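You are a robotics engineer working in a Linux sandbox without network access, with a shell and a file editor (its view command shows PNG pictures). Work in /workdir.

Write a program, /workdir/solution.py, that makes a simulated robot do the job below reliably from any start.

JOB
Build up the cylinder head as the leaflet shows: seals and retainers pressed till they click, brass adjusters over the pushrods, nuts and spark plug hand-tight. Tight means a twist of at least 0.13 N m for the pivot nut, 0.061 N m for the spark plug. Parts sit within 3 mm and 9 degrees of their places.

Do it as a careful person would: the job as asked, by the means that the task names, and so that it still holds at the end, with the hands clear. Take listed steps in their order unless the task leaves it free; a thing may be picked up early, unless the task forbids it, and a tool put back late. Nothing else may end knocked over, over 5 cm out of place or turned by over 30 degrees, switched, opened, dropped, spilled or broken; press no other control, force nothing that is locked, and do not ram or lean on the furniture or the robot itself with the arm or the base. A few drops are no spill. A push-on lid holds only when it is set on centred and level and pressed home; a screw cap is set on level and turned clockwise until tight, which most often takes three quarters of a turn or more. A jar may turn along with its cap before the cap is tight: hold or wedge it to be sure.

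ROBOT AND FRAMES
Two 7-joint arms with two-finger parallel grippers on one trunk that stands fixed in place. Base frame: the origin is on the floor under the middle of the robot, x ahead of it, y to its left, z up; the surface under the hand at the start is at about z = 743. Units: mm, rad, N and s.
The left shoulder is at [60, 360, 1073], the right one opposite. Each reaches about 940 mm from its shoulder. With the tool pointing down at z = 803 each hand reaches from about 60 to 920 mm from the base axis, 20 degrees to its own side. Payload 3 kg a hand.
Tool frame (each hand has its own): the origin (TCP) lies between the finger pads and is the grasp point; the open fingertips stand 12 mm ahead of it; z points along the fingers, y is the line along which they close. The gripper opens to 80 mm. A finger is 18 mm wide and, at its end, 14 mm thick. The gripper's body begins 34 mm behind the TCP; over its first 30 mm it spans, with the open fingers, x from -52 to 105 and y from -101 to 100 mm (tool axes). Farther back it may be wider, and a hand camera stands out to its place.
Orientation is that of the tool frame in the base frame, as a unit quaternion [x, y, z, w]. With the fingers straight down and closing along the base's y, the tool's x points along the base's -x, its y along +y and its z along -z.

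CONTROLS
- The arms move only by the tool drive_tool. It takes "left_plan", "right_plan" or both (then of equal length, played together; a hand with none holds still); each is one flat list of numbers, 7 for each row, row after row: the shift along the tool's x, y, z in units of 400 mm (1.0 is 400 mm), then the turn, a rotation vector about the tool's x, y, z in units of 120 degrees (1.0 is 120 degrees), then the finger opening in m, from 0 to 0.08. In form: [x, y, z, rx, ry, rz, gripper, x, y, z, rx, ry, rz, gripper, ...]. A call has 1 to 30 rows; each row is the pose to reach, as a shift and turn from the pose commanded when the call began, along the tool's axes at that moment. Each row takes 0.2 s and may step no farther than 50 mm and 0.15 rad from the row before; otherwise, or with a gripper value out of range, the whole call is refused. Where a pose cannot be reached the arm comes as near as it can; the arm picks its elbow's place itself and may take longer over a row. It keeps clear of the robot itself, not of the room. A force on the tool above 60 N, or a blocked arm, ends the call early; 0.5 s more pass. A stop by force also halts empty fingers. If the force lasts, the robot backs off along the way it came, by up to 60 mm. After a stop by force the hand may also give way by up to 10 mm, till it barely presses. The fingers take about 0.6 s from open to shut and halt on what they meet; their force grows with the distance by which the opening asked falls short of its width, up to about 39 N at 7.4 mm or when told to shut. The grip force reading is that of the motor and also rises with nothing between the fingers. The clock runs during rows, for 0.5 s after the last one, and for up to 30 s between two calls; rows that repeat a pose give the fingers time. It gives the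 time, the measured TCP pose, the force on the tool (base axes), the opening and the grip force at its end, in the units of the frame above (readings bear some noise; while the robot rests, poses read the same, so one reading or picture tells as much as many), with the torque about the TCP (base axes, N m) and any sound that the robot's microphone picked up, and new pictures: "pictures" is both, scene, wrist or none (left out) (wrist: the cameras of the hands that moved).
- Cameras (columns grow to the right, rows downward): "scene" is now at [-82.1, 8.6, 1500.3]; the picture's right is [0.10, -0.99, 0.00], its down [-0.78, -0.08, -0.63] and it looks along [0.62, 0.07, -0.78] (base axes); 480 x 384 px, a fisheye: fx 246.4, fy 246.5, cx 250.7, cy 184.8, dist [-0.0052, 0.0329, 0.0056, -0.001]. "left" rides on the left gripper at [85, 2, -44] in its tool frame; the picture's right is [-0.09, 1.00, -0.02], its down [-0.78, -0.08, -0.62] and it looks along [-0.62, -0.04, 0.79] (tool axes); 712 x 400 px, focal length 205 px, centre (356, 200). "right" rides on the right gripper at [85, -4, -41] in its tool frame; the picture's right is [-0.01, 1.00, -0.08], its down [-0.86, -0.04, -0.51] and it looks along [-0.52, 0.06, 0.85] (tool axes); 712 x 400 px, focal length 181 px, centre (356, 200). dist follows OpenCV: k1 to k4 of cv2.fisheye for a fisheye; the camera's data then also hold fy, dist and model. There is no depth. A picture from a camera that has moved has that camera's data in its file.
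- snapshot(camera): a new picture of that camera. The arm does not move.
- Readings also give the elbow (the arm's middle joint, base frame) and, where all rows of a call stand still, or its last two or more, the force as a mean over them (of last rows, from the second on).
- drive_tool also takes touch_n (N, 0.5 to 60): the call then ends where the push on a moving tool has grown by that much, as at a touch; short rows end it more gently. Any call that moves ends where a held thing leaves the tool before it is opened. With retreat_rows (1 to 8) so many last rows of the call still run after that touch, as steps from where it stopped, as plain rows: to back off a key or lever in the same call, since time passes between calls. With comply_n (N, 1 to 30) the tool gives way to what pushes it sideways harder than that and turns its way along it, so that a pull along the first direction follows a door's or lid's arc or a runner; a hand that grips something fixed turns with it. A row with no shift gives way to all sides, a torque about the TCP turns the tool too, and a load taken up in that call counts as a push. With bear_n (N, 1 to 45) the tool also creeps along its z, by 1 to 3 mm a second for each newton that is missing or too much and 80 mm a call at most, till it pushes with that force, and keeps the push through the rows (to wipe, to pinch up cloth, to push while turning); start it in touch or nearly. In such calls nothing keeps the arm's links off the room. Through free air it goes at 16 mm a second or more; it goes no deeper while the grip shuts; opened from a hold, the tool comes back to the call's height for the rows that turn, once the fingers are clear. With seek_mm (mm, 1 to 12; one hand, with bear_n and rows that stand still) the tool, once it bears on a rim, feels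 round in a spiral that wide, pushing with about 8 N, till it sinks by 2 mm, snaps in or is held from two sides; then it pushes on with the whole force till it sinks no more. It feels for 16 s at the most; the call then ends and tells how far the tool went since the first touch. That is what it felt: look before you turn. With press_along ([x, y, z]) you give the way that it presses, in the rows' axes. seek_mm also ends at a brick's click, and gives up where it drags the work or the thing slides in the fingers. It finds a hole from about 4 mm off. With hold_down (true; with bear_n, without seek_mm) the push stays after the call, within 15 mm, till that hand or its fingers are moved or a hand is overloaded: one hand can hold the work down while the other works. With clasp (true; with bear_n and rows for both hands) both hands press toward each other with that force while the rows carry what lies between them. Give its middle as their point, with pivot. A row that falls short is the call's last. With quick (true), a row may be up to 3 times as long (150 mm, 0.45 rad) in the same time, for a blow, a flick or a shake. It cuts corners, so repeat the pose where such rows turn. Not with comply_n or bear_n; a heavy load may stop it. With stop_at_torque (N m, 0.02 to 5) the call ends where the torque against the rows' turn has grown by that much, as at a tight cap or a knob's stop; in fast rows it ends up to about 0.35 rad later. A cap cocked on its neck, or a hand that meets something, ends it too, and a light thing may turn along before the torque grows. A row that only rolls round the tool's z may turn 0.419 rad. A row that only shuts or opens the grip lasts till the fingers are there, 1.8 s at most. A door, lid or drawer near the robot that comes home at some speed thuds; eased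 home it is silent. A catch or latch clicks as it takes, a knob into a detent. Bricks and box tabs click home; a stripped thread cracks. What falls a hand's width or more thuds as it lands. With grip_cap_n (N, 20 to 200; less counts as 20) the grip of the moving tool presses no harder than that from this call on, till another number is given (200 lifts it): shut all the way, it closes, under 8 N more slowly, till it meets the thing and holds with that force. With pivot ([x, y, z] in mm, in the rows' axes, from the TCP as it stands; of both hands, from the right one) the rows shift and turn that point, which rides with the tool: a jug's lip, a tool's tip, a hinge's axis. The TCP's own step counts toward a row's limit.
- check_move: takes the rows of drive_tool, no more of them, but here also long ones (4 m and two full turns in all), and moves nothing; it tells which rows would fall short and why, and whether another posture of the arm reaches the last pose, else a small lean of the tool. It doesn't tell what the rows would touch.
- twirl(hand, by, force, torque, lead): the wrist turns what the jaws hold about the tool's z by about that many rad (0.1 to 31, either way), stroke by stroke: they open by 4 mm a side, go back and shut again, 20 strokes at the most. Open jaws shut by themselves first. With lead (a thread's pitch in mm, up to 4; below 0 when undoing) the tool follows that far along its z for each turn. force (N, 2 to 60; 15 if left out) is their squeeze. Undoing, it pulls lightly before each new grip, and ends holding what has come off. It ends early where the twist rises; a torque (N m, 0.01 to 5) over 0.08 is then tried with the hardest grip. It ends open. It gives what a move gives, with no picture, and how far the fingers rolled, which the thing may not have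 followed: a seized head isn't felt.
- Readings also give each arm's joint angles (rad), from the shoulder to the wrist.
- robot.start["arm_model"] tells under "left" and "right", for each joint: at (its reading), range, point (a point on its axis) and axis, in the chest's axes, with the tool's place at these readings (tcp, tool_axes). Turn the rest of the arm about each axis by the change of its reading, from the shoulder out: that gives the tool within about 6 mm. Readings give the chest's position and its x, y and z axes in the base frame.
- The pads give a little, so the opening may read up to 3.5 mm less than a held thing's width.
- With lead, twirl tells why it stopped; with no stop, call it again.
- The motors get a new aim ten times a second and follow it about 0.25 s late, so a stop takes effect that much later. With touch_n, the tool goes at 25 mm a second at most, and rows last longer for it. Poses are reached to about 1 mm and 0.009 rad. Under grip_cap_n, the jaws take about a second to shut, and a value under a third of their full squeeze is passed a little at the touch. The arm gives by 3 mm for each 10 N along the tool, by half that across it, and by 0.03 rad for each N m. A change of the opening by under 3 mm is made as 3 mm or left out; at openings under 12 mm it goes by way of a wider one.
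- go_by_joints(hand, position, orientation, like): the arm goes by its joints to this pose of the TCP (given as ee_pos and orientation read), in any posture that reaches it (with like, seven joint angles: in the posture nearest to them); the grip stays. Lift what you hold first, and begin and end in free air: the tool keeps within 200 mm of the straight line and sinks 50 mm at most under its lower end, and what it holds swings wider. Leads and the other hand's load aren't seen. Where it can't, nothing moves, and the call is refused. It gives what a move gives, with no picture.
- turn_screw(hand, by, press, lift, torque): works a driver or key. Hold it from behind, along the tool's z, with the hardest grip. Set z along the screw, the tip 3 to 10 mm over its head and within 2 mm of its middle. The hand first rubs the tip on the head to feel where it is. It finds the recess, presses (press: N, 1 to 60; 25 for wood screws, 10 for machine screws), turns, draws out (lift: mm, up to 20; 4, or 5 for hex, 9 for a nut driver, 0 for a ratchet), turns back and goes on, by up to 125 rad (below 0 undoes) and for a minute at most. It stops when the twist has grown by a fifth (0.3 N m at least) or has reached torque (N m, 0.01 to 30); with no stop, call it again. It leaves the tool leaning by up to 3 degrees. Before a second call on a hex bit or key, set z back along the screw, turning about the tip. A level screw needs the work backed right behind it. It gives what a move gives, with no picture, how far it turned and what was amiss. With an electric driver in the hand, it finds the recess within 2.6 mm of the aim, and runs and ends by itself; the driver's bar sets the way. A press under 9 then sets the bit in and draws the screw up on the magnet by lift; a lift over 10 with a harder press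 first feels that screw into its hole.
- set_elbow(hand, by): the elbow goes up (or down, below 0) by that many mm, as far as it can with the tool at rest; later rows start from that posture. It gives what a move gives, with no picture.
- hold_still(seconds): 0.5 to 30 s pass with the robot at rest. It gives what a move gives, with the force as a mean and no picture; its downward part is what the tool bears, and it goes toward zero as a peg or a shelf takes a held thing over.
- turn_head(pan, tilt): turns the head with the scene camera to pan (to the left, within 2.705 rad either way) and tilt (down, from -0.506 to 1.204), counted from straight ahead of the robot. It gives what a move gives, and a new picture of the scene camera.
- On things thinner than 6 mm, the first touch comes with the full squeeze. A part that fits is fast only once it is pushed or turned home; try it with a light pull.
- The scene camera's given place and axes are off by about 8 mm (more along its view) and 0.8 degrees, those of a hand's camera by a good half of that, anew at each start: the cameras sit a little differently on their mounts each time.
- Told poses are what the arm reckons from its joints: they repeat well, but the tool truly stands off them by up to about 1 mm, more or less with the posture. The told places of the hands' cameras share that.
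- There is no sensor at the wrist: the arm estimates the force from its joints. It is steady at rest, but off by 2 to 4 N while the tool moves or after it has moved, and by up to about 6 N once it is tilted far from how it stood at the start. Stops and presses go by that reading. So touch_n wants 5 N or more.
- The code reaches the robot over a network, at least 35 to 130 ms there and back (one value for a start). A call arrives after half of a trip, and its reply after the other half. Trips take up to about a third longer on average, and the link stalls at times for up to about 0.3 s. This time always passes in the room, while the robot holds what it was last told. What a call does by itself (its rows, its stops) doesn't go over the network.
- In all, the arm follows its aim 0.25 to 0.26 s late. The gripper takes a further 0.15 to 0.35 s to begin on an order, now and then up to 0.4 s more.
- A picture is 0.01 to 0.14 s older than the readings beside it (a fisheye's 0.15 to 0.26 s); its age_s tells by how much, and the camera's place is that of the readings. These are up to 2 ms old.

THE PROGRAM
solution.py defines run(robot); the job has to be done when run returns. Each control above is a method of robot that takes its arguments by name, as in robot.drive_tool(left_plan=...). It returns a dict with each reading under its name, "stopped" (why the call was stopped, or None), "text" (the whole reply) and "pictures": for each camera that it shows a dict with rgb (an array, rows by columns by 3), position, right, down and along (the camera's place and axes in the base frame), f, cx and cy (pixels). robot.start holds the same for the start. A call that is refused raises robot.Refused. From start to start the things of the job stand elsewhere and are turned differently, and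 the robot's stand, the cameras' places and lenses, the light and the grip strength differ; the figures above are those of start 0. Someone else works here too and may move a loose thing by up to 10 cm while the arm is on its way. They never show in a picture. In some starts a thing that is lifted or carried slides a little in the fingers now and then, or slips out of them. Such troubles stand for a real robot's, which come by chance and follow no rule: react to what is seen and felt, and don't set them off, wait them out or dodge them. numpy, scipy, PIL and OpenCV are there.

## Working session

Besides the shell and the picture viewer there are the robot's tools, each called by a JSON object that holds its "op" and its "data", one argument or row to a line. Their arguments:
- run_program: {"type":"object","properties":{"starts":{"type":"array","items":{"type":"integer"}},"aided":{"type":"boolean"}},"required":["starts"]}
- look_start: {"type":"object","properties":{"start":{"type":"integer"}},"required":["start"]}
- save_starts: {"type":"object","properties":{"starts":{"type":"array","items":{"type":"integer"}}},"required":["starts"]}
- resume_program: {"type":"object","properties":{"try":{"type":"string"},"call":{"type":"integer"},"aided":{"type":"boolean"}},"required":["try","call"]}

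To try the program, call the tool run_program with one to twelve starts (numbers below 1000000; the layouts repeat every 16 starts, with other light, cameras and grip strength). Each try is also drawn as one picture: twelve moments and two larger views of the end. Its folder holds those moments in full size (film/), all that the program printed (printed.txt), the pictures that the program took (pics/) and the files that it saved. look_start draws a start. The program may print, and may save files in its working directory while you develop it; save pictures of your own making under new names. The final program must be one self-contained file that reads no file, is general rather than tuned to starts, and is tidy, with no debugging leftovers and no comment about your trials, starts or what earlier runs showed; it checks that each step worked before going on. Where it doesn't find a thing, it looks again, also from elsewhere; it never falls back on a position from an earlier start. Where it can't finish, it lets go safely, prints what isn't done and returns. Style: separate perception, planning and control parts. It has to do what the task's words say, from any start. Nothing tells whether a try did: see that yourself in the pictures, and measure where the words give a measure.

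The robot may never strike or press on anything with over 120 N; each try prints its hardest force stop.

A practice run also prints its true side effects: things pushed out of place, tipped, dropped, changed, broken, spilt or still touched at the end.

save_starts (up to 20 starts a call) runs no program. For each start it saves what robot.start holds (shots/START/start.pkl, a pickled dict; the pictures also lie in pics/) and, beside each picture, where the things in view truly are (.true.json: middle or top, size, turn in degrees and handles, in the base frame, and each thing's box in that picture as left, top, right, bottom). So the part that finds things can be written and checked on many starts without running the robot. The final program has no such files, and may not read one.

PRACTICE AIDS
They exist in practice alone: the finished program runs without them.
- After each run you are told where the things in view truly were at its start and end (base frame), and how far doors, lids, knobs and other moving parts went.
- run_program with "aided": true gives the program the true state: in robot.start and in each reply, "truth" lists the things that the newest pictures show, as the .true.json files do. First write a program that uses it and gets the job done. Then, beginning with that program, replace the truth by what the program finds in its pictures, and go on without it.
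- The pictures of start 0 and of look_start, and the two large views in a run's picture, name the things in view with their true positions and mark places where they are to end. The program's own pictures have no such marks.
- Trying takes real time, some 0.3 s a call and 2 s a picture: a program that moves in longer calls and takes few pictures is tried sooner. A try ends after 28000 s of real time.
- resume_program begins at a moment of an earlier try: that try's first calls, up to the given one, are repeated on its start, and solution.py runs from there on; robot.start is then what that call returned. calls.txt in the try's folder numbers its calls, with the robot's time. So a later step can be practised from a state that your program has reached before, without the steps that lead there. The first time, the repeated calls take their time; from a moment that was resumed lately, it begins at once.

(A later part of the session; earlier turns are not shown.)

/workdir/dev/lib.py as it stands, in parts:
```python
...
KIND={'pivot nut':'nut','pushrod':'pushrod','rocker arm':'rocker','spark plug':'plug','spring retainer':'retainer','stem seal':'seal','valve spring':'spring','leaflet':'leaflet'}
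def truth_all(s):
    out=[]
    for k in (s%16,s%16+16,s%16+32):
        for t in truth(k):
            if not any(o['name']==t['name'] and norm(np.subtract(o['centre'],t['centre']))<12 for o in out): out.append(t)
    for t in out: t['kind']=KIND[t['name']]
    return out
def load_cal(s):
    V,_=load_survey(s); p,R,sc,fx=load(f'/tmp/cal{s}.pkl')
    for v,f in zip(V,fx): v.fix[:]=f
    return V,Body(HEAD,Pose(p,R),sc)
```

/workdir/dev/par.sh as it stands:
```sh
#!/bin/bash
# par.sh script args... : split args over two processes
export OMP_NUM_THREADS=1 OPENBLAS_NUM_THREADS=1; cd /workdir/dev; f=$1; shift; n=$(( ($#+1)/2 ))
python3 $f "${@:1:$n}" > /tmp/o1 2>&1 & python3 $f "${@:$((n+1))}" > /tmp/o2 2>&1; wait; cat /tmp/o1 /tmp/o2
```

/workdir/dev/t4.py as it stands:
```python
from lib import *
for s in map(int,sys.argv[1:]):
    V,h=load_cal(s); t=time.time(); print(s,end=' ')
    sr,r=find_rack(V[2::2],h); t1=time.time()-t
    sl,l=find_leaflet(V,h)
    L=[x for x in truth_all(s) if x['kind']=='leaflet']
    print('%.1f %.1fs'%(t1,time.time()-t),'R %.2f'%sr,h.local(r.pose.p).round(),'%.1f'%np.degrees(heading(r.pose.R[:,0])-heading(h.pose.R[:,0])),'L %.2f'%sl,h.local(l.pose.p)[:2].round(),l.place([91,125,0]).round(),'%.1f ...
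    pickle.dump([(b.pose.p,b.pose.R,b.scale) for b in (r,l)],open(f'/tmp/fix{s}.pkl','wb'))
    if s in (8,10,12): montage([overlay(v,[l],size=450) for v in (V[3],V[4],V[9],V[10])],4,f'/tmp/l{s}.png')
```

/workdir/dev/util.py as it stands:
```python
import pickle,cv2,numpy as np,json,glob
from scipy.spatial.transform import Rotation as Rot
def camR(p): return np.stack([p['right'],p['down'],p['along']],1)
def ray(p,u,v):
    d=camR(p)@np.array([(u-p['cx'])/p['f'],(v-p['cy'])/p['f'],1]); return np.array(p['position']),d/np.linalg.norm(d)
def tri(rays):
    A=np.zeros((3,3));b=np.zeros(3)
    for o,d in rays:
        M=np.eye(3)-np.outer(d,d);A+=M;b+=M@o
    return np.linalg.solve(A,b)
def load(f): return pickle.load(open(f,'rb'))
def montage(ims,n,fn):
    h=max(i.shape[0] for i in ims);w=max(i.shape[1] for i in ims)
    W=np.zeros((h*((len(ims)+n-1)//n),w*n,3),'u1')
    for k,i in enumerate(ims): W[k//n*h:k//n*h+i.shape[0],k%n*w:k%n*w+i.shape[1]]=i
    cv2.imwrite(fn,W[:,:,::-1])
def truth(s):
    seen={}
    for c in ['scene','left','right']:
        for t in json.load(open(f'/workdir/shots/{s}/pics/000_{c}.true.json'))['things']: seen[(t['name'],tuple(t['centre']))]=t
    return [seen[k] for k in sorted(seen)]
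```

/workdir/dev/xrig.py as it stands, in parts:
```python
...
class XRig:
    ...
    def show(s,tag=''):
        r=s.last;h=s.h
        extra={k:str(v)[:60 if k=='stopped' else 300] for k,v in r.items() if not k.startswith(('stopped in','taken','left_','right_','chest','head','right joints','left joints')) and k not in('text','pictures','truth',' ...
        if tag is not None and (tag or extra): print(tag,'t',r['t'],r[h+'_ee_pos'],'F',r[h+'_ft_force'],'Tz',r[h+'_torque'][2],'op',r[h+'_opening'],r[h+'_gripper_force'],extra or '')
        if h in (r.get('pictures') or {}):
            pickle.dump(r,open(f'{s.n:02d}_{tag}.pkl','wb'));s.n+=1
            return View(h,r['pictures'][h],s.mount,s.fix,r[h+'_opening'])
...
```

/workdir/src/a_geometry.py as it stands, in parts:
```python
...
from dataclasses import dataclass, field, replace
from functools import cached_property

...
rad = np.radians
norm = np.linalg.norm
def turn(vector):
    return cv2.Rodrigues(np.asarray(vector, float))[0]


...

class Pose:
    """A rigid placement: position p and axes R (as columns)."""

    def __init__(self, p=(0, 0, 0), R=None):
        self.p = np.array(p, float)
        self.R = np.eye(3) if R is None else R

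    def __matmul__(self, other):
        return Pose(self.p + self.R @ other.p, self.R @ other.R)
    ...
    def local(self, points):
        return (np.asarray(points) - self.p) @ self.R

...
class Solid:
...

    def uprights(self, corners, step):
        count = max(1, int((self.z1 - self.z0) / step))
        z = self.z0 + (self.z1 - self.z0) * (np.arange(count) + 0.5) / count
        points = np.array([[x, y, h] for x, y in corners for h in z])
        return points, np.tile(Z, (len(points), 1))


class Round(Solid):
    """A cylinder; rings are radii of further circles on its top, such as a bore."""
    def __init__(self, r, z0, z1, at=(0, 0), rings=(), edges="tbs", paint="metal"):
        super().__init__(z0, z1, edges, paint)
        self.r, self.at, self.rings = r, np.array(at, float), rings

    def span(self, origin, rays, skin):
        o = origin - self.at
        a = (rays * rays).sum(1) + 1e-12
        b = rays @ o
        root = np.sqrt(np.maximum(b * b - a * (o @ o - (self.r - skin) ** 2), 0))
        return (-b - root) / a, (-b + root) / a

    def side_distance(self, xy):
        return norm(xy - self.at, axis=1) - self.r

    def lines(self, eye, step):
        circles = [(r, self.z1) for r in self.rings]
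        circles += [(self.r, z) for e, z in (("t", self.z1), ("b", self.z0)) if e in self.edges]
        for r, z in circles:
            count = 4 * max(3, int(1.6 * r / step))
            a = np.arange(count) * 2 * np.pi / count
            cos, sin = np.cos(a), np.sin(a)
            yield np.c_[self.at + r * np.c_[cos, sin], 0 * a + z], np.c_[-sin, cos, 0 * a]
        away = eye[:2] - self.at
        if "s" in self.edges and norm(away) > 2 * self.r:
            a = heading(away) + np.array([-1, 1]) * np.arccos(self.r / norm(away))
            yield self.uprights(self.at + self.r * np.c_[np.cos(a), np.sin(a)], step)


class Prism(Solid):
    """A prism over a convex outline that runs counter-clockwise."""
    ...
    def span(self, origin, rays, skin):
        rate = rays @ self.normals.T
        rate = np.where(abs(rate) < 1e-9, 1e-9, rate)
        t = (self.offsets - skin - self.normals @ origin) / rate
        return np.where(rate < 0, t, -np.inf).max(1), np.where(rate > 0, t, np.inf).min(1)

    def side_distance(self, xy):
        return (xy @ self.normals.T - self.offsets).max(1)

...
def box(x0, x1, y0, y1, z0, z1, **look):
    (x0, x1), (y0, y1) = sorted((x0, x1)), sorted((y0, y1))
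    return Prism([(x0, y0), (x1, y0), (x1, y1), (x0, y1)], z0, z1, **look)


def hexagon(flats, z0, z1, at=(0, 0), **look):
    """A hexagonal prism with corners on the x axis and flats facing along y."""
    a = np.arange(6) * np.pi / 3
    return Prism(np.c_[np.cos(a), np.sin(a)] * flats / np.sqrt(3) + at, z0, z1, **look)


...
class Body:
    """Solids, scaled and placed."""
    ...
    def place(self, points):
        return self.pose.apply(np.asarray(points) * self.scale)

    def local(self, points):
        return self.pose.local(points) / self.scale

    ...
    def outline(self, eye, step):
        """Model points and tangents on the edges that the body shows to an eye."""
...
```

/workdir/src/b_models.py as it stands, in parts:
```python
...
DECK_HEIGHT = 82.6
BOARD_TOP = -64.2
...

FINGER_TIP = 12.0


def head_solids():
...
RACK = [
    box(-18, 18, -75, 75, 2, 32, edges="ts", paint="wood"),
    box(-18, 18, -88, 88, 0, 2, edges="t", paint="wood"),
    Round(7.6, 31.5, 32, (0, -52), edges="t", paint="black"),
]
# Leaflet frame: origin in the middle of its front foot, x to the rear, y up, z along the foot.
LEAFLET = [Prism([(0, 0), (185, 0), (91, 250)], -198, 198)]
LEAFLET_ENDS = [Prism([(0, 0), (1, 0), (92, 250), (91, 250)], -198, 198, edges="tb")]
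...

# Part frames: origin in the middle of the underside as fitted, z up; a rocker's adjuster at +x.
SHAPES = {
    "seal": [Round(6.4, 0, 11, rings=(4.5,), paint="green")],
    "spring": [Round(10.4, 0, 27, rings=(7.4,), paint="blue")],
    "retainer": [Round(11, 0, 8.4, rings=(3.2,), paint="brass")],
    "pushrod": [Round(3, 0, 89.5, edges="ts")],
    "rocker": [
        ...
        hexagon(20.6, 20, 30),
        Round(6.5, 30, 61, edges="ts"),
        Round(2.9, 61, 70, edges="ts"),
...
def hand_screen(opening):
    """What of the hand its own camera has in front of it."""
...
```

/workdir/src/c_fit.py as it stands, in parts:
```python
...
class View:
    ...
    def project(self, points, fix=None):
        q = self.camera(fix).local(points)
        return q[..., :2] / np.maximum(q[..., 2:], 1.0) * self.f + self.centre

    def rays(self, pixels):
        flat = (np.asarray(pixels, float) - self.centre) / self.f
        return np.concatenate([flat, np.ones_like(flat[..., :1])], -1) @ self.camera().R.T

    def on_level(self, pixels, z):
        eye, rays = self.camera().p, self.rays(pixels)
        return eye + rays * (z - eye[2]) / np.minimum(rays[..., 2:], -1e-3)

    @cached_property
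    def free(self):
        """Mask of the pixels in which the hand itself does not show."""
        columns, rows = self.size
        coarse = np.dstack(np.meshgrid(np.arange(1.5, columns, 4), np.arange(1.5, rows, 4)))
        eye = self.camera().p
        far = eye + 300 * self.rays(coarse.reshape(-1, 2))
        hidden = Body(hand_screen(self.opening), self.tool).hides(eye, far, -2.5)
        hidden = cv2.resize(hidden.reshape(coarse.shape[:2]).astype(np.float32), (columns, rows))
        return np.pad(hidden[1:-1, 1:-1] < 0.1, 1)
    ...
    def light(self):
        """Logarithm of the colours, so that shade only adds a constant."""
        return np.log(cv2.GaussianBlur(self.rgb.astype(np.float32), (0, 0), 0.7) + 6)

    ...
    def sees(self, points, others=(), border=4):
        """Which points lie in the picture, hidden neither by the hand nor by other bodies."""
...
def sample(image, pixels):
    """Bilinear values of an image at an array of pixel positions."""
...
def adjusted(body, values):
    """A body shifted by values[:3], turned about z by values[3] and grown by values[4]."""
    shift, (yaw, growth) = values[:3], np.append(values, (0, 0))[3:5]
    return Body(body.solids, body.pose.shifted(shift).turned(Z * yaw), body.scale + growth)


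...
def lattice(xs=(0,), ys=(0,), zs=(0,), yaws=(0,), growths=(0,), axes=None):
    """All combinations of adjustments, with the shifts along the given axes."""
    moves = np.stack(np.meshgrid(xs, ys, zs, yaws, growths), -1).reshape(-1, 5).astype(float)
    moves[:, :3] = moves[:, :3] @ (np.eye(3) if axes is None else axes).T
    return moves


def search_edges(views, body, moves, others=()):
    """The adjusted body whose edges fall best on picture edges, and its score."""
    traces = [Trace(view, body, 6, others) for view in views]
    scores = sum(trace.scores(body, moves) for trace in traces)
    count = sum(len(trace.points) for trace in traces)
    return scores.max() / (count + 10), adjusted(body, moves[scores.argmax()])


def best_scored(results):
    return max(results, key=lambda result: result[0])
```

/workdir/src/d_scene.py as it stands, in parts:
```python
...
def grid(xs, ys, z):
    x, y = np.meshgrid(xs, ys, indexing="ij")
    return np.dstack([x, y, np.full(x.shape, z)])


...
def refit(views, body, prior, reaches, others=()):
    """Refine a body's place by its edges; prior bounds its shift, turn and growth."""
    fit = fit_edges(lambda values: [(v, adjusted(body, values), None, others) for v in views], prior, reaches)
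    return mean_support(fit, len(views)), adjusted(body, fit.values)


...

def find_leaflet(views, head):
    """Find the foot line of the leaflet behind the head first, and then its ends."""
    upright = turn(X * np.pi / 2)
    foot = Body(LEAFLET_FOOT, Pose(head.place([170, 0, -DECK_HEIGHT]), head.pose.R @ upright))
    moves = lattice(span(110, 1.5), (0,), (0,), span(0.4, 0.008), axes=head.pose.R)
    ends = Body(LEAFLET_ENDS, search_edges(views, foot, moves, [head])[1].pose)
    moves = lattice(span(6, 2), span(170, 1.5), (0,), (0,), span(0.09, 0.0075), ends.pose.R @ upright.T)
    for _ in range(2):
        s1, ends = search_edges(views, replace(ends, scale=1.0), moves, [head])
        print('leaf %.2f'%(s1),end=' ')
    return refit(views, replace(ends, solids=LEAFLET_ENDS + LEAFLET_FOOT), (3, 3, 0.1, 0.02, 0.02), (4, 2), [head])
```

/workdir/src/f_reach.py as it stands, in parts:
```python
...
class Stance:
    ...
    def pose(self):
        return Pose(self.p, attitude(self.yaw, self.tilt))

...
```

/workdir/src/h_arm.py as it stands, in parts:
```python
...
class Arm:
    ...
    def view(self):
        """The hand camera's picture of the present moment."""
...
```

```bash
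cd /workdir && python3 - <<'E'
p='src/d_scene.py'; s=open(p).read()
a=s.index('def find_leaflet')
s=s[:a]+'''def find_leaflet(views, head):
    """Find the foot line of the leaflet behind the head first, and then its whole outline."""
    upright, results = turn(X * np.pi / 2), []
    for y in (-120, -40, 40, 120):
        foot = Body(LEAFLET_FOOT, Pose(head.place([170, y, -DECK_HEIGHT]), head.pose.R @ upright))
        moves = lattice(span(110, 2), (0,), (0,), span(0.36, 0.012), axes=head.pose.R)
        face = Body(LEAFLET_FACE, search_edges(views, foot, moves, [head])[1].pose)
        moves = lattice(span(8, 2.7), span(50, 2), (0,), (0,), span(0.08, 0.01), face.pose.R @ upright.T)
        results.append(search_edges(views, face, moves, [head]))
    support, face = refit(views, best_scored(results)[1], (3, 3, 0.1, 0.02, 0.02), (4, 2), [head])
    return support, replace(face, solids=LEAFLET)


'''
open(p,'w').write(s)
p='src/b_models.py'; s=open(p).read()
a=s.index('LEAFLET = '); b=s.index('# Part frames')
s=s[:a]+'''LEAFLET = [Prism([(0, 0), (182, 0), (146, 250), (144, 250)], -198, 198)]
LEAFLET_FACE = [Prism([(0, 0), (1, 0), (145, 250), (144, 250)], -198, 198)]
LEAFLET_FOOT = [Prism([(0, 0), (1, 0), (0.5, 0.5)], -150, 150, edges="s")]

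'''+s[b:]
open(p,'w').write(s)
p='src/a_geometry.py'; s=open(p).read()
s=s.replace("count = max(1, int((self.z1 - self.z0) / step))","count = min(30, max(1, int((self.z1 - self.z0) / step)))")
open(p,'w').write(s)
E
sed -i '$d' dev/t4.py; dev/par.sh t4.py 0 33 18 3 4 5 38 7 8 9 10 11 12 13 14
```

```text
0 1.0 2.1s R 0.67 [  40. -278.  -83.] 0.0 L 0.55 [140. -63.] [ 825. -260.  870.] -1.1 1.005 [([824.0, -259.0, 868.0], -1.0, [395.0, 181.0, 250.0])]
33 0.9 2.0s R 0.67 [  38. -268.  -82.] -0.0 L 0.59 [147. -47.] [740. -11. 860.] 3.0 0.989 [([740.0, -10.0, 859.0], 3.0, [391.0, 179.0, 247.0])]
18 0.9 1.9s R 0.58 [  39. -271.  -82.] -0.0 L 0.55 [105.   3.] [775.  93. 871.] 15.5 1.001 [([775.0, 93.0, 869.0], 15.0, [397.0, 182.0, 250.0])]
3 0.9 1.9s R 0.62 [  41. -287.  -83.] 0.0 L 0.52 [148. -55.] [ 866. -157.  866.] -0.2 1.010 [([864.0, -157.0, 864.0], 0.0, [400.0, 183.0, 252.0])]
4 0.9 1.9s R 0.67 [  42. -293.  -82.] 0.0 L 0.61 [150.  32.] [ 923. -167.  867.] -14.4 0.995 []
5 0.9 1.9s R 0.74 [  41. -286.  -83.] 0.0 L 0.50 [132.   3.] [ 911. -147.  863.] -1.4 0.999 [([912.0, -147.0, 862.0], -2.0, [394.0, 181.0, 249.0])]
38 0.9 2.0s R 0.56 [  42. -294.  -82.] 0.1 L 0.51 [165. -38.] [ 806. -500.  868.] -31.7 1.033 []
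7 0.9 2.0s R 0.65 [  39. -271.  -83.] -0.1 L 0.51 [154. -14.] [ 870. -222.  866.] -16.8 1.015 [([867.0, -221.0, 864.0], -17.0, [400.0, 183.0, 253.0])]
8 0.9 1.9s R 0.66 [  41. -286.  -83.] 0.1 L 0.48 [160. -41.] [974. -45. 870.] -3.9 1.052 [([974.0, -45.0, 868.0], -3.0, [416.0, 191.0, 263.0])]
9 0.9 1.9s R 0.70 [  41. -288.  -83.] 0.1 L 0.48 [148. -99.] [847.  90. 861.] 12.6 1.005 [([846.0, 92.0, 859.0], 13.0, [398.0, 182.0, 251.0])]
10 1.0 2.0s R 0.64 [  39. -276.  -83.] -0.1 L 0.51 [126. -19.] [ 797. -135.  874.] -1.1 1.054 [([797.0, -134.0, 872.0], -1.0, [418.0, 191.0, 264.0])]
11 0.9 1.9s R 0.69 [  38. -265.  -83.] 0.1 L 0.50 [127.  50.] [867. 288. 865.] 13.6 1.029 []
12 1.0 2.0s R 0.67 [  38. -262.  -83.] -0.0 L 0.49 [135. 115.] [1000.  121.  867.] -11.9 1.067 []
13 0.9 1.9s R 0.61 [  37. -262.  -83.] 0.1 L 0.52 [147. -71.] [847.  96. 863.] 9.8 0.993 [([848.0, 96.0, 861.0], 10.0, [391.0, 179.0, 247.0])]
14 0.9 1.9s R 0.68 [  38. -262.  -83.] -0.1 L 0.48 [147.  74.] [845. -98. 880.] -7.2 1.050 [([841.0, -99.0, 878.0], -7.0, [414.0, 190.0, 262.0])]
```

```bash
cd /workdir && python3 - <<'E'
p='src/a_geometry.py'; s=open(p).read()
s=s.replace('''    def uprights(self, corners, step):''','''    def shell(self, step):
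        """Points on the solid's surface, about step apart."""
        ring = [a + np.outer(shares(norm(b - a), step)[1:], b - a)
                for a, b in zip(self.corners, np.roll(self.corners, -1, 0))]
        ring, middle = np.concatenate(ring), self.corners.mean(0)
        levels = [(1.0, self.z0 + k * (self.z1 - self.z0)) for k in shares(self.z1 - self.z0, step)]
        levels += itertools.product(shares(-self.side_distance(middle[None])[0], step)[:-1], (self.z0, self.z1))
        points = [np.c_[middle + k * (ring - middle), np.full(len(ring), z)] for k, z in levels]
        return np.unique(np.concatenate(points).round(2), axis=0)

    @cached_property
    def hull(self):
        return self.shell(40)

    def uprights(self, corners, step):''')
s=s.replace('''class Pose:''','''def shares(length, step):
    return np.linspace(0, 1, int(np.ceil(length / step)) + 1)


def circle(count):
    angles = np.arange(count) * 2 * np.pi / count
    return np.c_[np.cos(angles), np.sin(angles)]


class Pose:''')
s=s.replace('''        self.r, self.at, self.rings = r, np.array(at, float), rings
''','''        self.r, self.at, self.rings = r, np.array(at, float), rings
        self.corners = self.at + r * circle(12)
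''')
s=s.replace('''            count = 4 * max(3, int(1.6 * r / step))
            a = np.arange(count) * 2 * np.pi / count
            cos, sin = np.cos(a), np.sin(a)
            yield np.c_[self.at + r * np.c_[cos, sin], 0 * a + z], np.c_[-sin, cos, 0 * a]
''','''            cos, sin = circle(4 * max(3, int(1.6 * r / step))).T
            yield np.c_[self.at + r * np.c_[cos, sin], 0 * cos + z], np.c_[-sin, cos, 0 * cos]
''')
s=s.replace('''    a = np.arange(6) * np.pi / 3
    return Prism(np.c_[np.cos(a), np.sin(a)] * flats''','''    return Prism(circle(6) * flats''')
open(p,'w').write(s)
p='src/c_fit.py'; s=open(p).read()
a=s.index('    @cached_property\n    def free'); b=s.index('    @cached_property\n    def light')
s=s[:a]+'''    def render(self, bodies, grow=0):
        """Per pixel, the index in PAINTS of the model surface that shows there; 0 for none."""
        canvas, camera = np.zeros(self.rgb.shape[:2], np.uint8), self.camera()
        pieces = [(camera.local(b.place(s.hull)), s.paint) for b in bodies for s in b.solids]
        for points, paint in sorted(pieces, key=lambda piece: -norm(piece[0].mean(0))):
            points = points[points[:, 2] > 8]
            if len(points) > 2:
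                pixels = (points[:, :2] / points[:, 2:] * self.f + self.centre) * 8
                rim = cv2.convexHull(pixels.round().astype(np.int32))
                cv2.fillConvexPoly(canvas, rim, PAINTS.index(paint), shift=3)
        return cv2.dilate(canvas, np.ones((2 * grow + 1,) * 2, np.uint8))

    @cached_property
    def free(self):
        """Mask of the pixels in which the hand itself does not show."""
        hand = self.render([Body(hand_screen(self.opening), self.tool)], 5)
        return np.pad(hand[1:-1, 1:-1] == 0, 1)

'''+s[b:]
open(p,'w').write(s)
p='src/b_models.py'; s=open(p).read()
s=s.replace('FINGER_TIP = 12.0\n','FINGER_TIP = 12.0\nPAINTS = ("table", "wood", "metal", "black", "brass", "green", "blue", "white")\n')
s=s.replace('Round(6.5, 30, 61, edges="ts"),','Round(6.5, 30, 61, edges="ts", paint="white"),')
open(p,'w').write(s)
E
cat >> dev/lib.py <<'E'
def load_scene(s):
    V,h=load_cal(s); r,l=[Body(S,Pose(p,R),sc) for S,(p,R,sc) in zip((RACK,LEAFLET),load(f'/tmp/fix{s}.pkl'))]
    return V,h,r,l
EXTRA={4:[('stem seal',[754,-51,747],61)]}
def true_bodies(s,h):
    out=[];tz=h.place([0,0,-DECK_HEIGHT])[2]; T=truth_all(s); z0=np.median([t['foot_top_z'][0] for t in T])
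    T+=[dict(kind=KIND[n],centre=c,yaw=y,foot_top_z=[z0,0]) for n,c,y in EXTRA.get(s%16,[])]
    for t in T:
        k=t['kind'];c=np.array(t['centre'],float);R=turn(Z*rad(t['yaw']+90)); up=t['foot_top_z'][0]-z0; c[2]=tz+(up if up>2.5 else 0)
        if k=='leaflet': continue
        if k=='plug': R=turn(Z*rad(t['yaw']))@turn(Y*np.pi/2)@turn(Z*np.pi/2); c=c+Z*10.3*h.scale-R[:,2]*35*h.scale
        out.append((k,Body(SHAPES[k],Pose(c,R),h.scale)))
    return out
E
cat > dev/t6.py <<'E'
from lib import *
from collections import defaultdict
S=defaultdict(list);tiles=defaultdict(list)
for s in (0,33,18,3,4,5,38,7,8,9,10,11,12,13,14):
    V,h,r,l=load_scene(s); B=true_bodies(s,h); done=set()
    for k,b in B:
        c=b.place([0,0,SHAPES[k][-1].z1/2 if k!='rocker' else 6])
        W=sorted([v for v in V if v.sees(c+np.r_[np.eye(3)*14,-np.eye(3)[:2]*14],[h,r,l] if k!='pushrod' else [h,l]).all()],key=lambda v:v.camera().local(c)[2])[:5]
        for v in W:
            m=v.render([b]); ring=(v.render([b],8)>0)&(v.render([b],4)==0)&(v.render([h,r,l],2)==0)
            if ring.sum()<20: continue
            bg=np.median(v.light[ring],0)
            for p in np.unique(m)[1:]:
                mm=cv2.erode((m==p).astype('u1'),np.ones((3,3),'u1'))>0
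                if mm.sum()<3: continue
                d=v.light[mm].mean(0)-bg; S[k,PAINTS[p]].append([d.mean(),d[0]-d[1],d[2]-d[1],v.light[mm].mean(1).std()])
        if W and k not in done and k!='pushrod':
            done.add(k); v=W[0]; u=v.project(c); n=int(45*v.f/v.camera().local(c)[2])*(2 if k in('rocker','plug') else 1)
            tiles[k].append(cv2.resize(cv2.getRectSubPix(v.rgb,(n,n),tuple(u)),(100,100),interpolation=cv2.INTER_CUBIC)[::-1,::-1])
    for k in SHAPES:
        if k not in done and k!='pushrod': tiles[k].append(np.zeros((100,100,3),'u1'))
for k in sorted(S): print(k,len(S[k]),*[np.percentile(c,[3,50,97]).round(2) for c in np.array(S[k]).T])
montage(sum(tiles.values(),[]),15,'../v/a.png')
E
cd dev; python3 t6.py
```

```text
('nut', 'black') 118 [-1.35 -0.76 -0.05] [0.01 0.09 0.15] [0.02 0.09 0.15] [0.06 0.3  0.58]
('nut', 'metal') 138 [-0.47 -0.21  0.12] [-0.    0.04  0.09] [0.   0.04 0.09] [0.04 0.17 0.4 ]
('plug', 'black') 73 [-1.16 -0.77 -0.21] [0.02 0.06 0.2 ] [0.02 0.08 0.14] [0.11 0.24 0.47]
('plug', 'metal') 75 [-0.35  0.03  0.41] [0.04 0.08 0.12] [0.04 0.07 0.13] [0.12 0.26 0.45]
('plug', 'white') 75 [0.08 0.3  0.52] [0.05 0.1  0.14] [0.01 0.07 0.12] [0.09 0.19 0.32]
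('pushrod', 'metal') 136 [-0.47 -0.19  0.12] [0.05 0.15 0.26] [-0.16 -0.04  0.02] [0.13 0.24 0.35]
('retainer', 'brass') 140 [-0.7  -0.4   0.34] [0.1  0.28 0.36] [-0.72 -0.47 -0.04] [0.15 0.27 0.49]
('rocker', 'black') 149 [-1.13 -0.86 -0.21] [0.02 0.08 0.12] [0.06 0.1  0.15] [0.12 0.22 0.47]
('rocker', 'brass') 114 [-0.72 -0.3   0.45] [0.1  0.29 0.37] [-0.58 -0.4  -0.04] [0.06 0.15 0.29]
('seal', 'green') 135 [-1.21 -0.92 -0.63] [-0.57 -0.38 -0.17] [-0.32 -0.2  -0.12] [0.16 0.32 0.54]
('spring', 'blue') 150 [-1.04 -0.75 -0.47] [-0.28 -0.17 -0.1 ] [0.35 0.43 0.5 ] [0.15 0.36 0.6 ]
```

View /workdir/v/a.png

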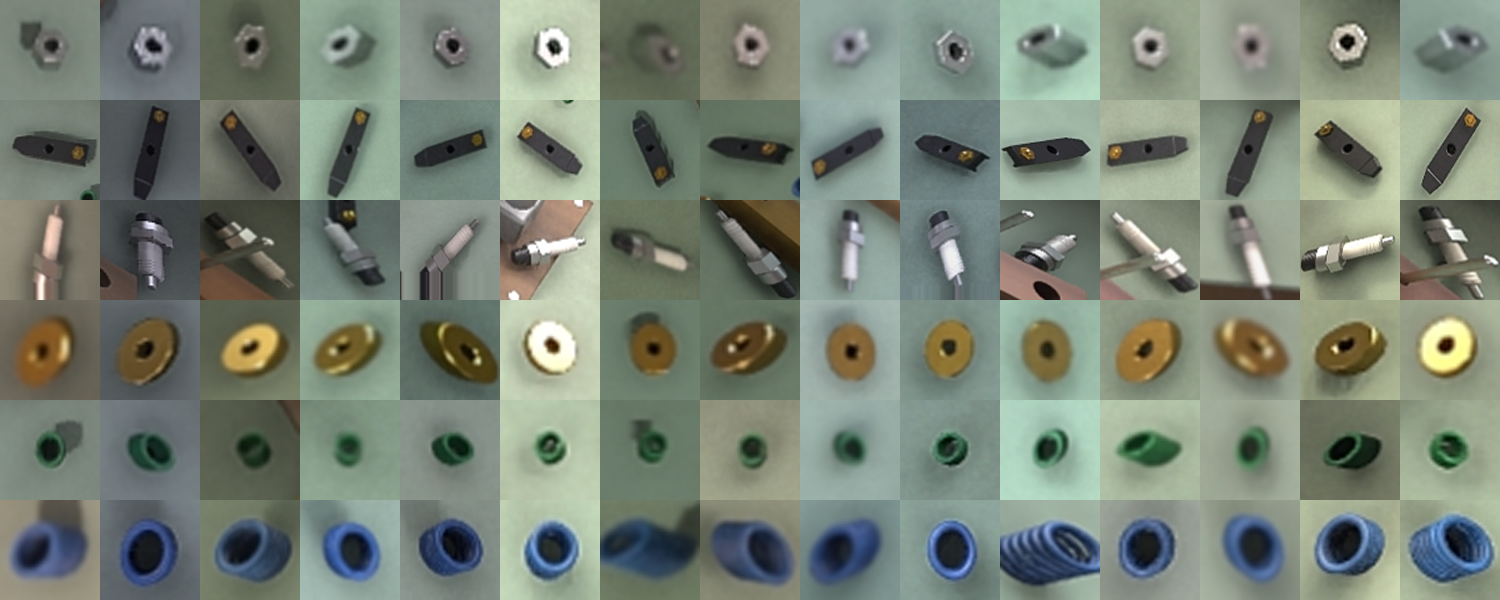

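```bash
cd /workdir && cat > src/e_parts.py <<'E'
# ======================================================================================
# Perception: loose parts
# ======================================================================================

# Mean and spread of (brightness, red over green, blue over green), as logarithms against the table's.
LOOKS = {
    "table": ((0, 0, 0), (0.09, 0.03, 0.03)),
    "shade": ((-0.35, 0, 0), (0.3, 0.04, 0.05)),
    "wood": ((-0.5, 0.38, -0.22), (0.35, 0.09, 0.12)),
    "metal": ((-0.12, 0.06, 0.06), (0.4, 0.05, 0.05)),
    "black": ((-0.9, 0.08, 0.09), (0.35, 0.06, 0.06)),
    "brass": ((-0.25, 0.28, -0.48), (0.45, 0.1, 0.22)),
    "green": ((-0.9, -0.38, -0.2), (0.4, 0.18, 0.11)),
    "blue": ((-0.75, -0.17, 0.43), (0.45, 0.11, 0.16)),
    "white": ((0.32, 0.1, 0.07), (0.22, 0.05, 0.05)),
}
ON_SIDE = turn(Y * np.pi / 2) @ turn(Z * np.pi / 2)


@dataclass
class Part:
    kind: str
    body: Body

    @property
    def middle(self):
        return self.body.place(middle_of(self.kind))


@cache
def shell_of(kind):
    return np.concatenate([solid.shell(5) for solid in SHAPES[kind]])


def middle_of(kind):
    return Z * shell_of(kind)[:, 2].max() / 2


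def resting(kind, spot, axes, scale):
    """The part with these axes, resting on the level of spot with its middle above it."""
    offset = axes @ middle_of(kind) * [1, 1, 0] + Z * (shell_of(kind) @ axes[2]).min()
    return Body(SHAPES[kind], Pose(spot - offset * scale, axes), scale)


class Colours:
    """Per pixel and paint, the evidence that a view shows that paint rather than bare ground."""

    def __init__(self, view, fixed, table):
        self.view, drawn = view, view.render(fixed, 2)
        self.on_table = view.free & (drawn == 0)
        self.on_wood = view.free & (drawn == PAINTS.index("wood"))
        self.on_wood &= cv2.dilate(np.uint8(drawn > PAINTS.index("wood")), None) == 0
        red, green, blue = cv2.split(view.light)
        look = np.dstack([(red + green + blue) / 3, red - green, blue - green])
        ground = self.on_table & (view.render([table]) > 0)
        look -= np.median(look[ground][::5], 0) if ground.any() else 0
        self.bare = self.on_table & (norm(look[..., 1:], axis=2) < 0.06)
        look[..., 0] -= smooth_fill(look[..., 0], self.bare)
        fits = {name: likelihood(look, *LOOKS[name]) for name in LOOKS}
        usual = fits["table"] + 0.25 * fits["shade"] + self.on_wood * fits["wood"] + 0.6
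        self.evidence = np.dstack([np.clip(np.log((fits[p] + 0.15) / usual), -2, 2) for p in PAINTS]) / 2

    def known(self, on_board):
        return (self.on_table | self.on_wood) if on_board else self.on_table

    def match(self, body):
        """Summed evidence over the pixels that a body would cover, and their number."""
        drawn = self.view.render([body])
        rows, columns = np.nonzero((drawn > 0) & self.known(True))
        values = self.evidence[rows, columns, drawn[rows, columns]]
        values = values[self.on_table[rows, columns] | (values > 0)]
        return np.array([values.sum(), len(values)])


def likelihood(look, mean, spread):
    off = (look - np.float32(mean)) / np.float32(spread)
    return np.exp(-0.5 * np.einsum("ijk,ijk->ij", off, off)) / np.float32(15.75 * np.prod(spread))


def smooth_fill(values, known):
    """A smooth surface through the known values."""
    small = cv2.resize(np.dstack([values * known, np.float32(known)]), None, fx=0.25, fy=0.25,
                       interpolation=cv2.INTER_AREA)
    total, weight = cv2.split(cv2.GaussianBlur(small, (0, 0), 3) + 0.03 * cv2.GaussianBlur(small, (0, 0), 15))
    return cv2.resize(total / (weight + 1e-4), values.shape[::-1])


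PLAN_STEP = 2.0


def plan_view(colours, spots, on_board):
    """The views' evidence, averaged over a level grid of points."""
    total, weights = 0.0, 0.02
    for c in colours:
        pixels, depth = c.view.project(spots), c.view.camera().local(spots)[..., 2]
        weight = sample(np.pad(np.float32(c.known(on_board))[1:-1, 1:-1], 1), pixels)
        weight *= np.float32((depth > 20) * (300 / np.maximum(depth, 200)) ** 3)
        total, weights = total + weight[..., None] * sample(c.evidence, pixels), weights + weight
    return total / weights[..., None]


def stencil(body):
    """The paints of a body near the origin as seen from above, and a band of ground round it."""
    reach = norm(np.concatenate([body.place(s.hull) for s in body.solids])[:, :2], axis=1).max() + 14
    ground = grid(span(reach, PLAN_STEP), span(reach, PLAN_STEP), -1.0)
    entries = body.entries(1e5 * Z, ground.reshape(-1, 3)) - 1e-8 * np.arange(len(body.solids))[:, None]
    paints = np.array([PAINTS.index(s.paint) for s in body.solids])[entries.argmin(0)]
    paints = np.where(entries.min(0) < 1, paints, 0).reshape(ground.shape[:2])
    away = ndimage.distance_transform_edt(paints == 0) * PLAN_STEP
    return paints, (away > 7) & (away < 13)


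def likely_places(plan, spots, frame, kind, axes, scale, count):
    """Bodies of a kind, resting with the given axes turned any way, that suit a plan view."""
    round_about = kind != "rocker" and axes[2, 2] > 0.9
    yaws = [0.0] if round_about else rad(np.arange(0, 360, 15))
    anything = np.maximum(plan[..., PAINTS.index("metal"):].max(2), 0)
    layers, scores = cv2.split(plan), []
    for yaw in yaws:
        paints, band = stencil(resting(kind, np.zeros(3), turn(Z * yaw) @ axes, scale))
        areas = {p: np.sqrt((paints == p).sum()) for p in np.unique(paints)[1:]}
        inside = sum(cv2.filter2D(layers[p], -1, np.float32(paints == p) / a) for p, a in areas.items())
        scores.append(inside / sum(areas.values()) - cv2.filter2D(anything, -1, np.float32(band) / band.sum()))
    best, turns = np.max(scores, 0), np.argmax(scores, 0)
    peaks = np.argwhere((best == ndimage.maximum_filter(best, 9)) & (best > 0.0))
    peaks = sorted(map(tuple, peaks), key=lambda i: -best[i])[:count]
    return [(best[i],resting(kind, spots[i], frame @ turn(Z * yaws[turns[i]]) @ axes, scale)) for i in peaks]


def nearest_views(views, body, others, count):
    points = np.concatenate([body.place(s.hull) for s in body.solids])
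    merit = [v.sees(points, others).mean() ** 2 / max(v.camera().local(body.pose.p)[2], 50) for v in views]
    return [views[i] for i in np.argsort(merit)[::-1][:count] if merit[i] > 0.2 * max(merit)]


def pin_down(views, kind, guess, others, slack=4.0):
    """Edge support and exact place of a part that is known to about slack mm."""
    upright = guess.pose.R[2, 2] > 0.9
    turns = rad([-20, 0, 20]) if kind == "nut" and upright else [0.0]
    play = 0.16 if kind in ("nut", "rocker") or not upright else 0.0
    moves = lattice(span(slack, 0.7), span(slack, 0.7), (0,), span(play, 0.04))
    _, body = best_scored(search_edges(views, adjusted(guess, np.array([0, 0, 0, a])), moves, others) for a in turns)
    return refit(views, body, (1.5, 1.5, 0.4, play / 2 + 1e-4), (2, 1.5), others)


def detect(colours, bench, kinds, spots, on_board=False, count=5):
    found, views, plans = [], [c.view for c in colours], {}
    for kind, axes in kinds:
        level = 4 * round((resting(kind, np.zeros(3), axes, 1.0).place(middle_of(kind))[2] + 1) / 4)
        if level not in plans:
            plans[level] = plan_view(colours, spots + Z * level, on_board)
        for pl,guess in likely_places(plans[level], spots, bench.head.pose.R, kind, axes, bench.head.scale, count):
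            near = nearest_views(views, guess, bench.fixed, 5)
            if not near: continue
            support, body = pin_down(near, kind, guess, bench.fixed)
            total, area = sum(c.match(body) for c in colours if c.view in near)
            found.append((pl,support,total/(area+5),Part(kind, body)))
    return found


E
sed -i 's/from functools import cached_property/from functools import cache, cached_property/' src/a_geometry.py
cat > dev/t7.py <<'E'
from lib import *
from types import SimpleNamespace as NS
for s in map(int,sys.argv[1:]):
    V,h,r,l=load_scene(s); B=true_bodies(s,h); t=time.time()
    bench=NS(head=h,fixed=[h,r,l]); mid=h.place([0,0,-DECK_HEIGHT])
    table=Body([box(-220,260,-420,420,-1,0)],Pose(mid,h.pose.R))
    C=[Colours(v,bench.fixed,table) for v in V]; t1=time.time()-t
    kinds=[(k,np.eye(3)) for k in ('seal','spring','retainer','rocker','nut')]+[('plug',ON_SIDE)]
    F=detect(C,bench,kinds,grid(span(300,2),span(520,2),0)@h.pose.R.T+mid)
    F+=detect(C,bench,kinds,grid(span(84,2),span(124,2)-16,0)@h.pose.R.T+h.place([0,0,BOARD_TOP]),True,2)
    out=[]
    for pl,su,m,p in F:
        d=[(norm(Part(k,b).middle-p.middle),k,b) for k,b in B]; e,k,b=min(d,key=lambda x:x[0])
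        ang=np.degrees(np.arccos(np.clip(b.pose.R[:,0 if k=='rocker' else 2]@p.body.pose.R[:,0 if k=='rocker' else 2],-1,1)))
        out.append((s,p.kind,k if e<35 else '-',e,ang,pl,su,m,p.middle.round(),h.local(p.middle).round()))
    pickle.dump(out,open(f'/tmp/det{s}.pkl','wb'))
    print(s,'%.1f %.1f'%(t1,time.time()-t),'missed',[(k,b.pose.p.round()) for k,b in B if k!='pushrod' and not any(p.kind==k and norm(Part(k,b).middle-p.middle)<4 for *_,p in F)])
E
cat > dev/t7b.py <<'E'
from lib import *
D=sum([load(f) for f in glob.glob('/tmp/det*.pkl')],[])
for k in SHAPES:
    T=[d for d in D if d[1]==k and d[2]==k and d[3]<4]; F=[d for d in D if d[1]==k and not(d[2]==k and d[3]<4)]
    if not T: continue
    print(k,len(T),*[np.percentile([d[i] for d in T],[0,50,100]).round(2) for i in (3,4,5,6,7)],'false',len(F))
    for d in sorted(F,key=lambda d:-d[6]*d[7])[:4]: print('    ',d[0],d[2],np.round(d[3:8],2),d[8],d[9])
E
dev/par.sh t7.py 0 33 18 3 4 5 38 7 8 9 10 11 12 13 14; cd dev; python3 t7b.py
```

```text
0 0.9 5.4 missed [('nut', array([ 487., -112.,  744.])), ('nut', array([684., -13., 744.]))]
33 0.8 5.2 missed [('nut', array([ 469., -137.,  736.])), ('nut', array([707., 264., 736.]))]
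18 0.7 5.0 missed [('nut', array([497., -76., 746.]))]
3 0.7 5.0 missed [('nut', array([650., 146., 740.])), ('nut', array([712.,   8., 740.]))]
4 0.7 5.0 missed []
5 0.7 5.3 missed []
38 0.7 5.3 missed [('nut', array([ 763., -184.,  738.]))]
7 0.7 5.1 missed []
8 0.9 5.3 missed []
9 0.8 5.1 missed []
10 0.7 5.1 missed []
11 0.7 5.3 missed [('nut', array([675., 328., 736.]))]
12 0.7 5.3 missed []
13 0.7 5.2 missed []
14 0.7 5.3 missed [('nut', array([ 450., -459.,  748.])), ('nut', array([459., 209., 748.]))]
seal 29 [0.45 0.78 1.92] [0. 0. 0.] [0.02 0.59 0.73] [0.42 0.56 0.63] [-0.22  0.34  0.63] false 6
     13 - [124.87 162.26   0.14   0.57   0.14] [667. 164. 744.] [ 82.  25. -77.]
     14 - [123.35   0.     0.     0.     0.  ] [ 535. -175.  773.] [-39. -44. -59.]
     13 - [108.69   0.     0.     0.38   0.  ] [526. 168. 764.] [-46.  61. -59.]
     11 - [81.63  0.    0.    0.    0.  ] [704.  72. 742.] [  27. -123.  -77.]
spring 30 [0.25 0.72 2.05] [0. 0. 0.] [0.63 0.76 0.89] [0.42 0.61 0.72] [0.54 0.65 0.75] false 14
     4 spring [21.26  0.    0.26  0.26  0.29] [ 714. -300.  772.] [  43. -148.  -51.]
     14 - [102.4    0.     0.     0.46   0.  ] [535. -78. 762.] [-55.  47. -69.]
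     14 - [95.59  0.    0.    0.32  0.  ] [ 529. -111.  762.] [-55.  15. -69.]
     14 - [108.8   0.    0.    0.5   0. ] [ 520. -174.  762.] [-53. -45. -69.]
retainer 29 [0.17 0.93 2.16] [0. 0. 0.] [0.11 0.67 0.85] [0.51 0.66 0.75] [-0.04  0.51  0.72] false 73
     5 - [140.04  90.     0.79   0.68   0.65] [ 778. -161.  741.] [ 90. -19. -79.]
     18 - [184.87  38.94   0.35   0.13   0.78] [368. 487. 750.] [-92. 482. -79.]
     0 - [193.32   0.     0.34   0.15   0.65] [589. 329. 748.] [-98. 497. -78.]
     10 - [142.67   0.     0.27   0.16   0.59] [491. 397. 747.] [-126.  495.  -78.]
rocker 30 [0.21 0.95 2.28] [  0.     0.2  175.94] [0.14 0.61 0.72] [0.47 0.58 0.76] [0.26 0.5  0.6 ] false 71
     11 - [137.2  130.89   0.02   0.47   0.67] [633. 145. 765.] [-28. -42. -55.]
     14 - [76.78  0.    0.    0.57  0.52] [ 571. -475.  758.] [  43. -317.  -74.]
     8 - [207.9    0.     0.02   0.48   0.57] [787. -18. 764.] [ 65. -18. -55.]
     5 plug [32.38 90.    0.12  0.27  0.8 ] [ 666. -215.  764.] [-18. -89. -55.]
nut 18 [0.13 0.88 3.98] [0. 0. 0.] [0.44 0.64 0.83] [0.41 0.56 0.68] [0.11 0.34 0.69] false 86
     0 rocker [ 3.52 67.74  0.64  0.39  0.87] [ 459. -197.  749.] [-143.  -47.  -77.]
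     9 rocker [  5.48 126.41   0.6    0.48   0.66] [422. 356. 741.] [-117.  278.  -76.]
     13 rocker [  2.91 143.9    0.49   0.35   0.9 ] [684.  41. 765.] [ 70. -91. -58.]
     5 plug [15.93 90.    0.55  0.35  0.86] [ 661. -235.  761.] [ -21. -110.  -58.]
plug 15 [0.21 1.01 2.31] [0.14 0.79 2.91] [0.49 0.77 0.84] [0.41 0.47 0.55] [0.36 0.61 0.92] false 90
     5 plug [22.04 75.52  0.23  0.25  0.86] [ 680. -228.  765.] [  -2. -100.  -54.]
     3 - [151.24  90.     0.15   0.27   0.78] [ 643. -136.  767.] [ 10. -42. -54.]
     9 - [121.29  90.     0.02   0.52   0.4 ] [554.  95. 763.] [-52. -20. -53.]
     3 nut [27.24 90.    0.04  0.39  0.49] [703. -18. 750.] [ 64.  85. -72.]
```

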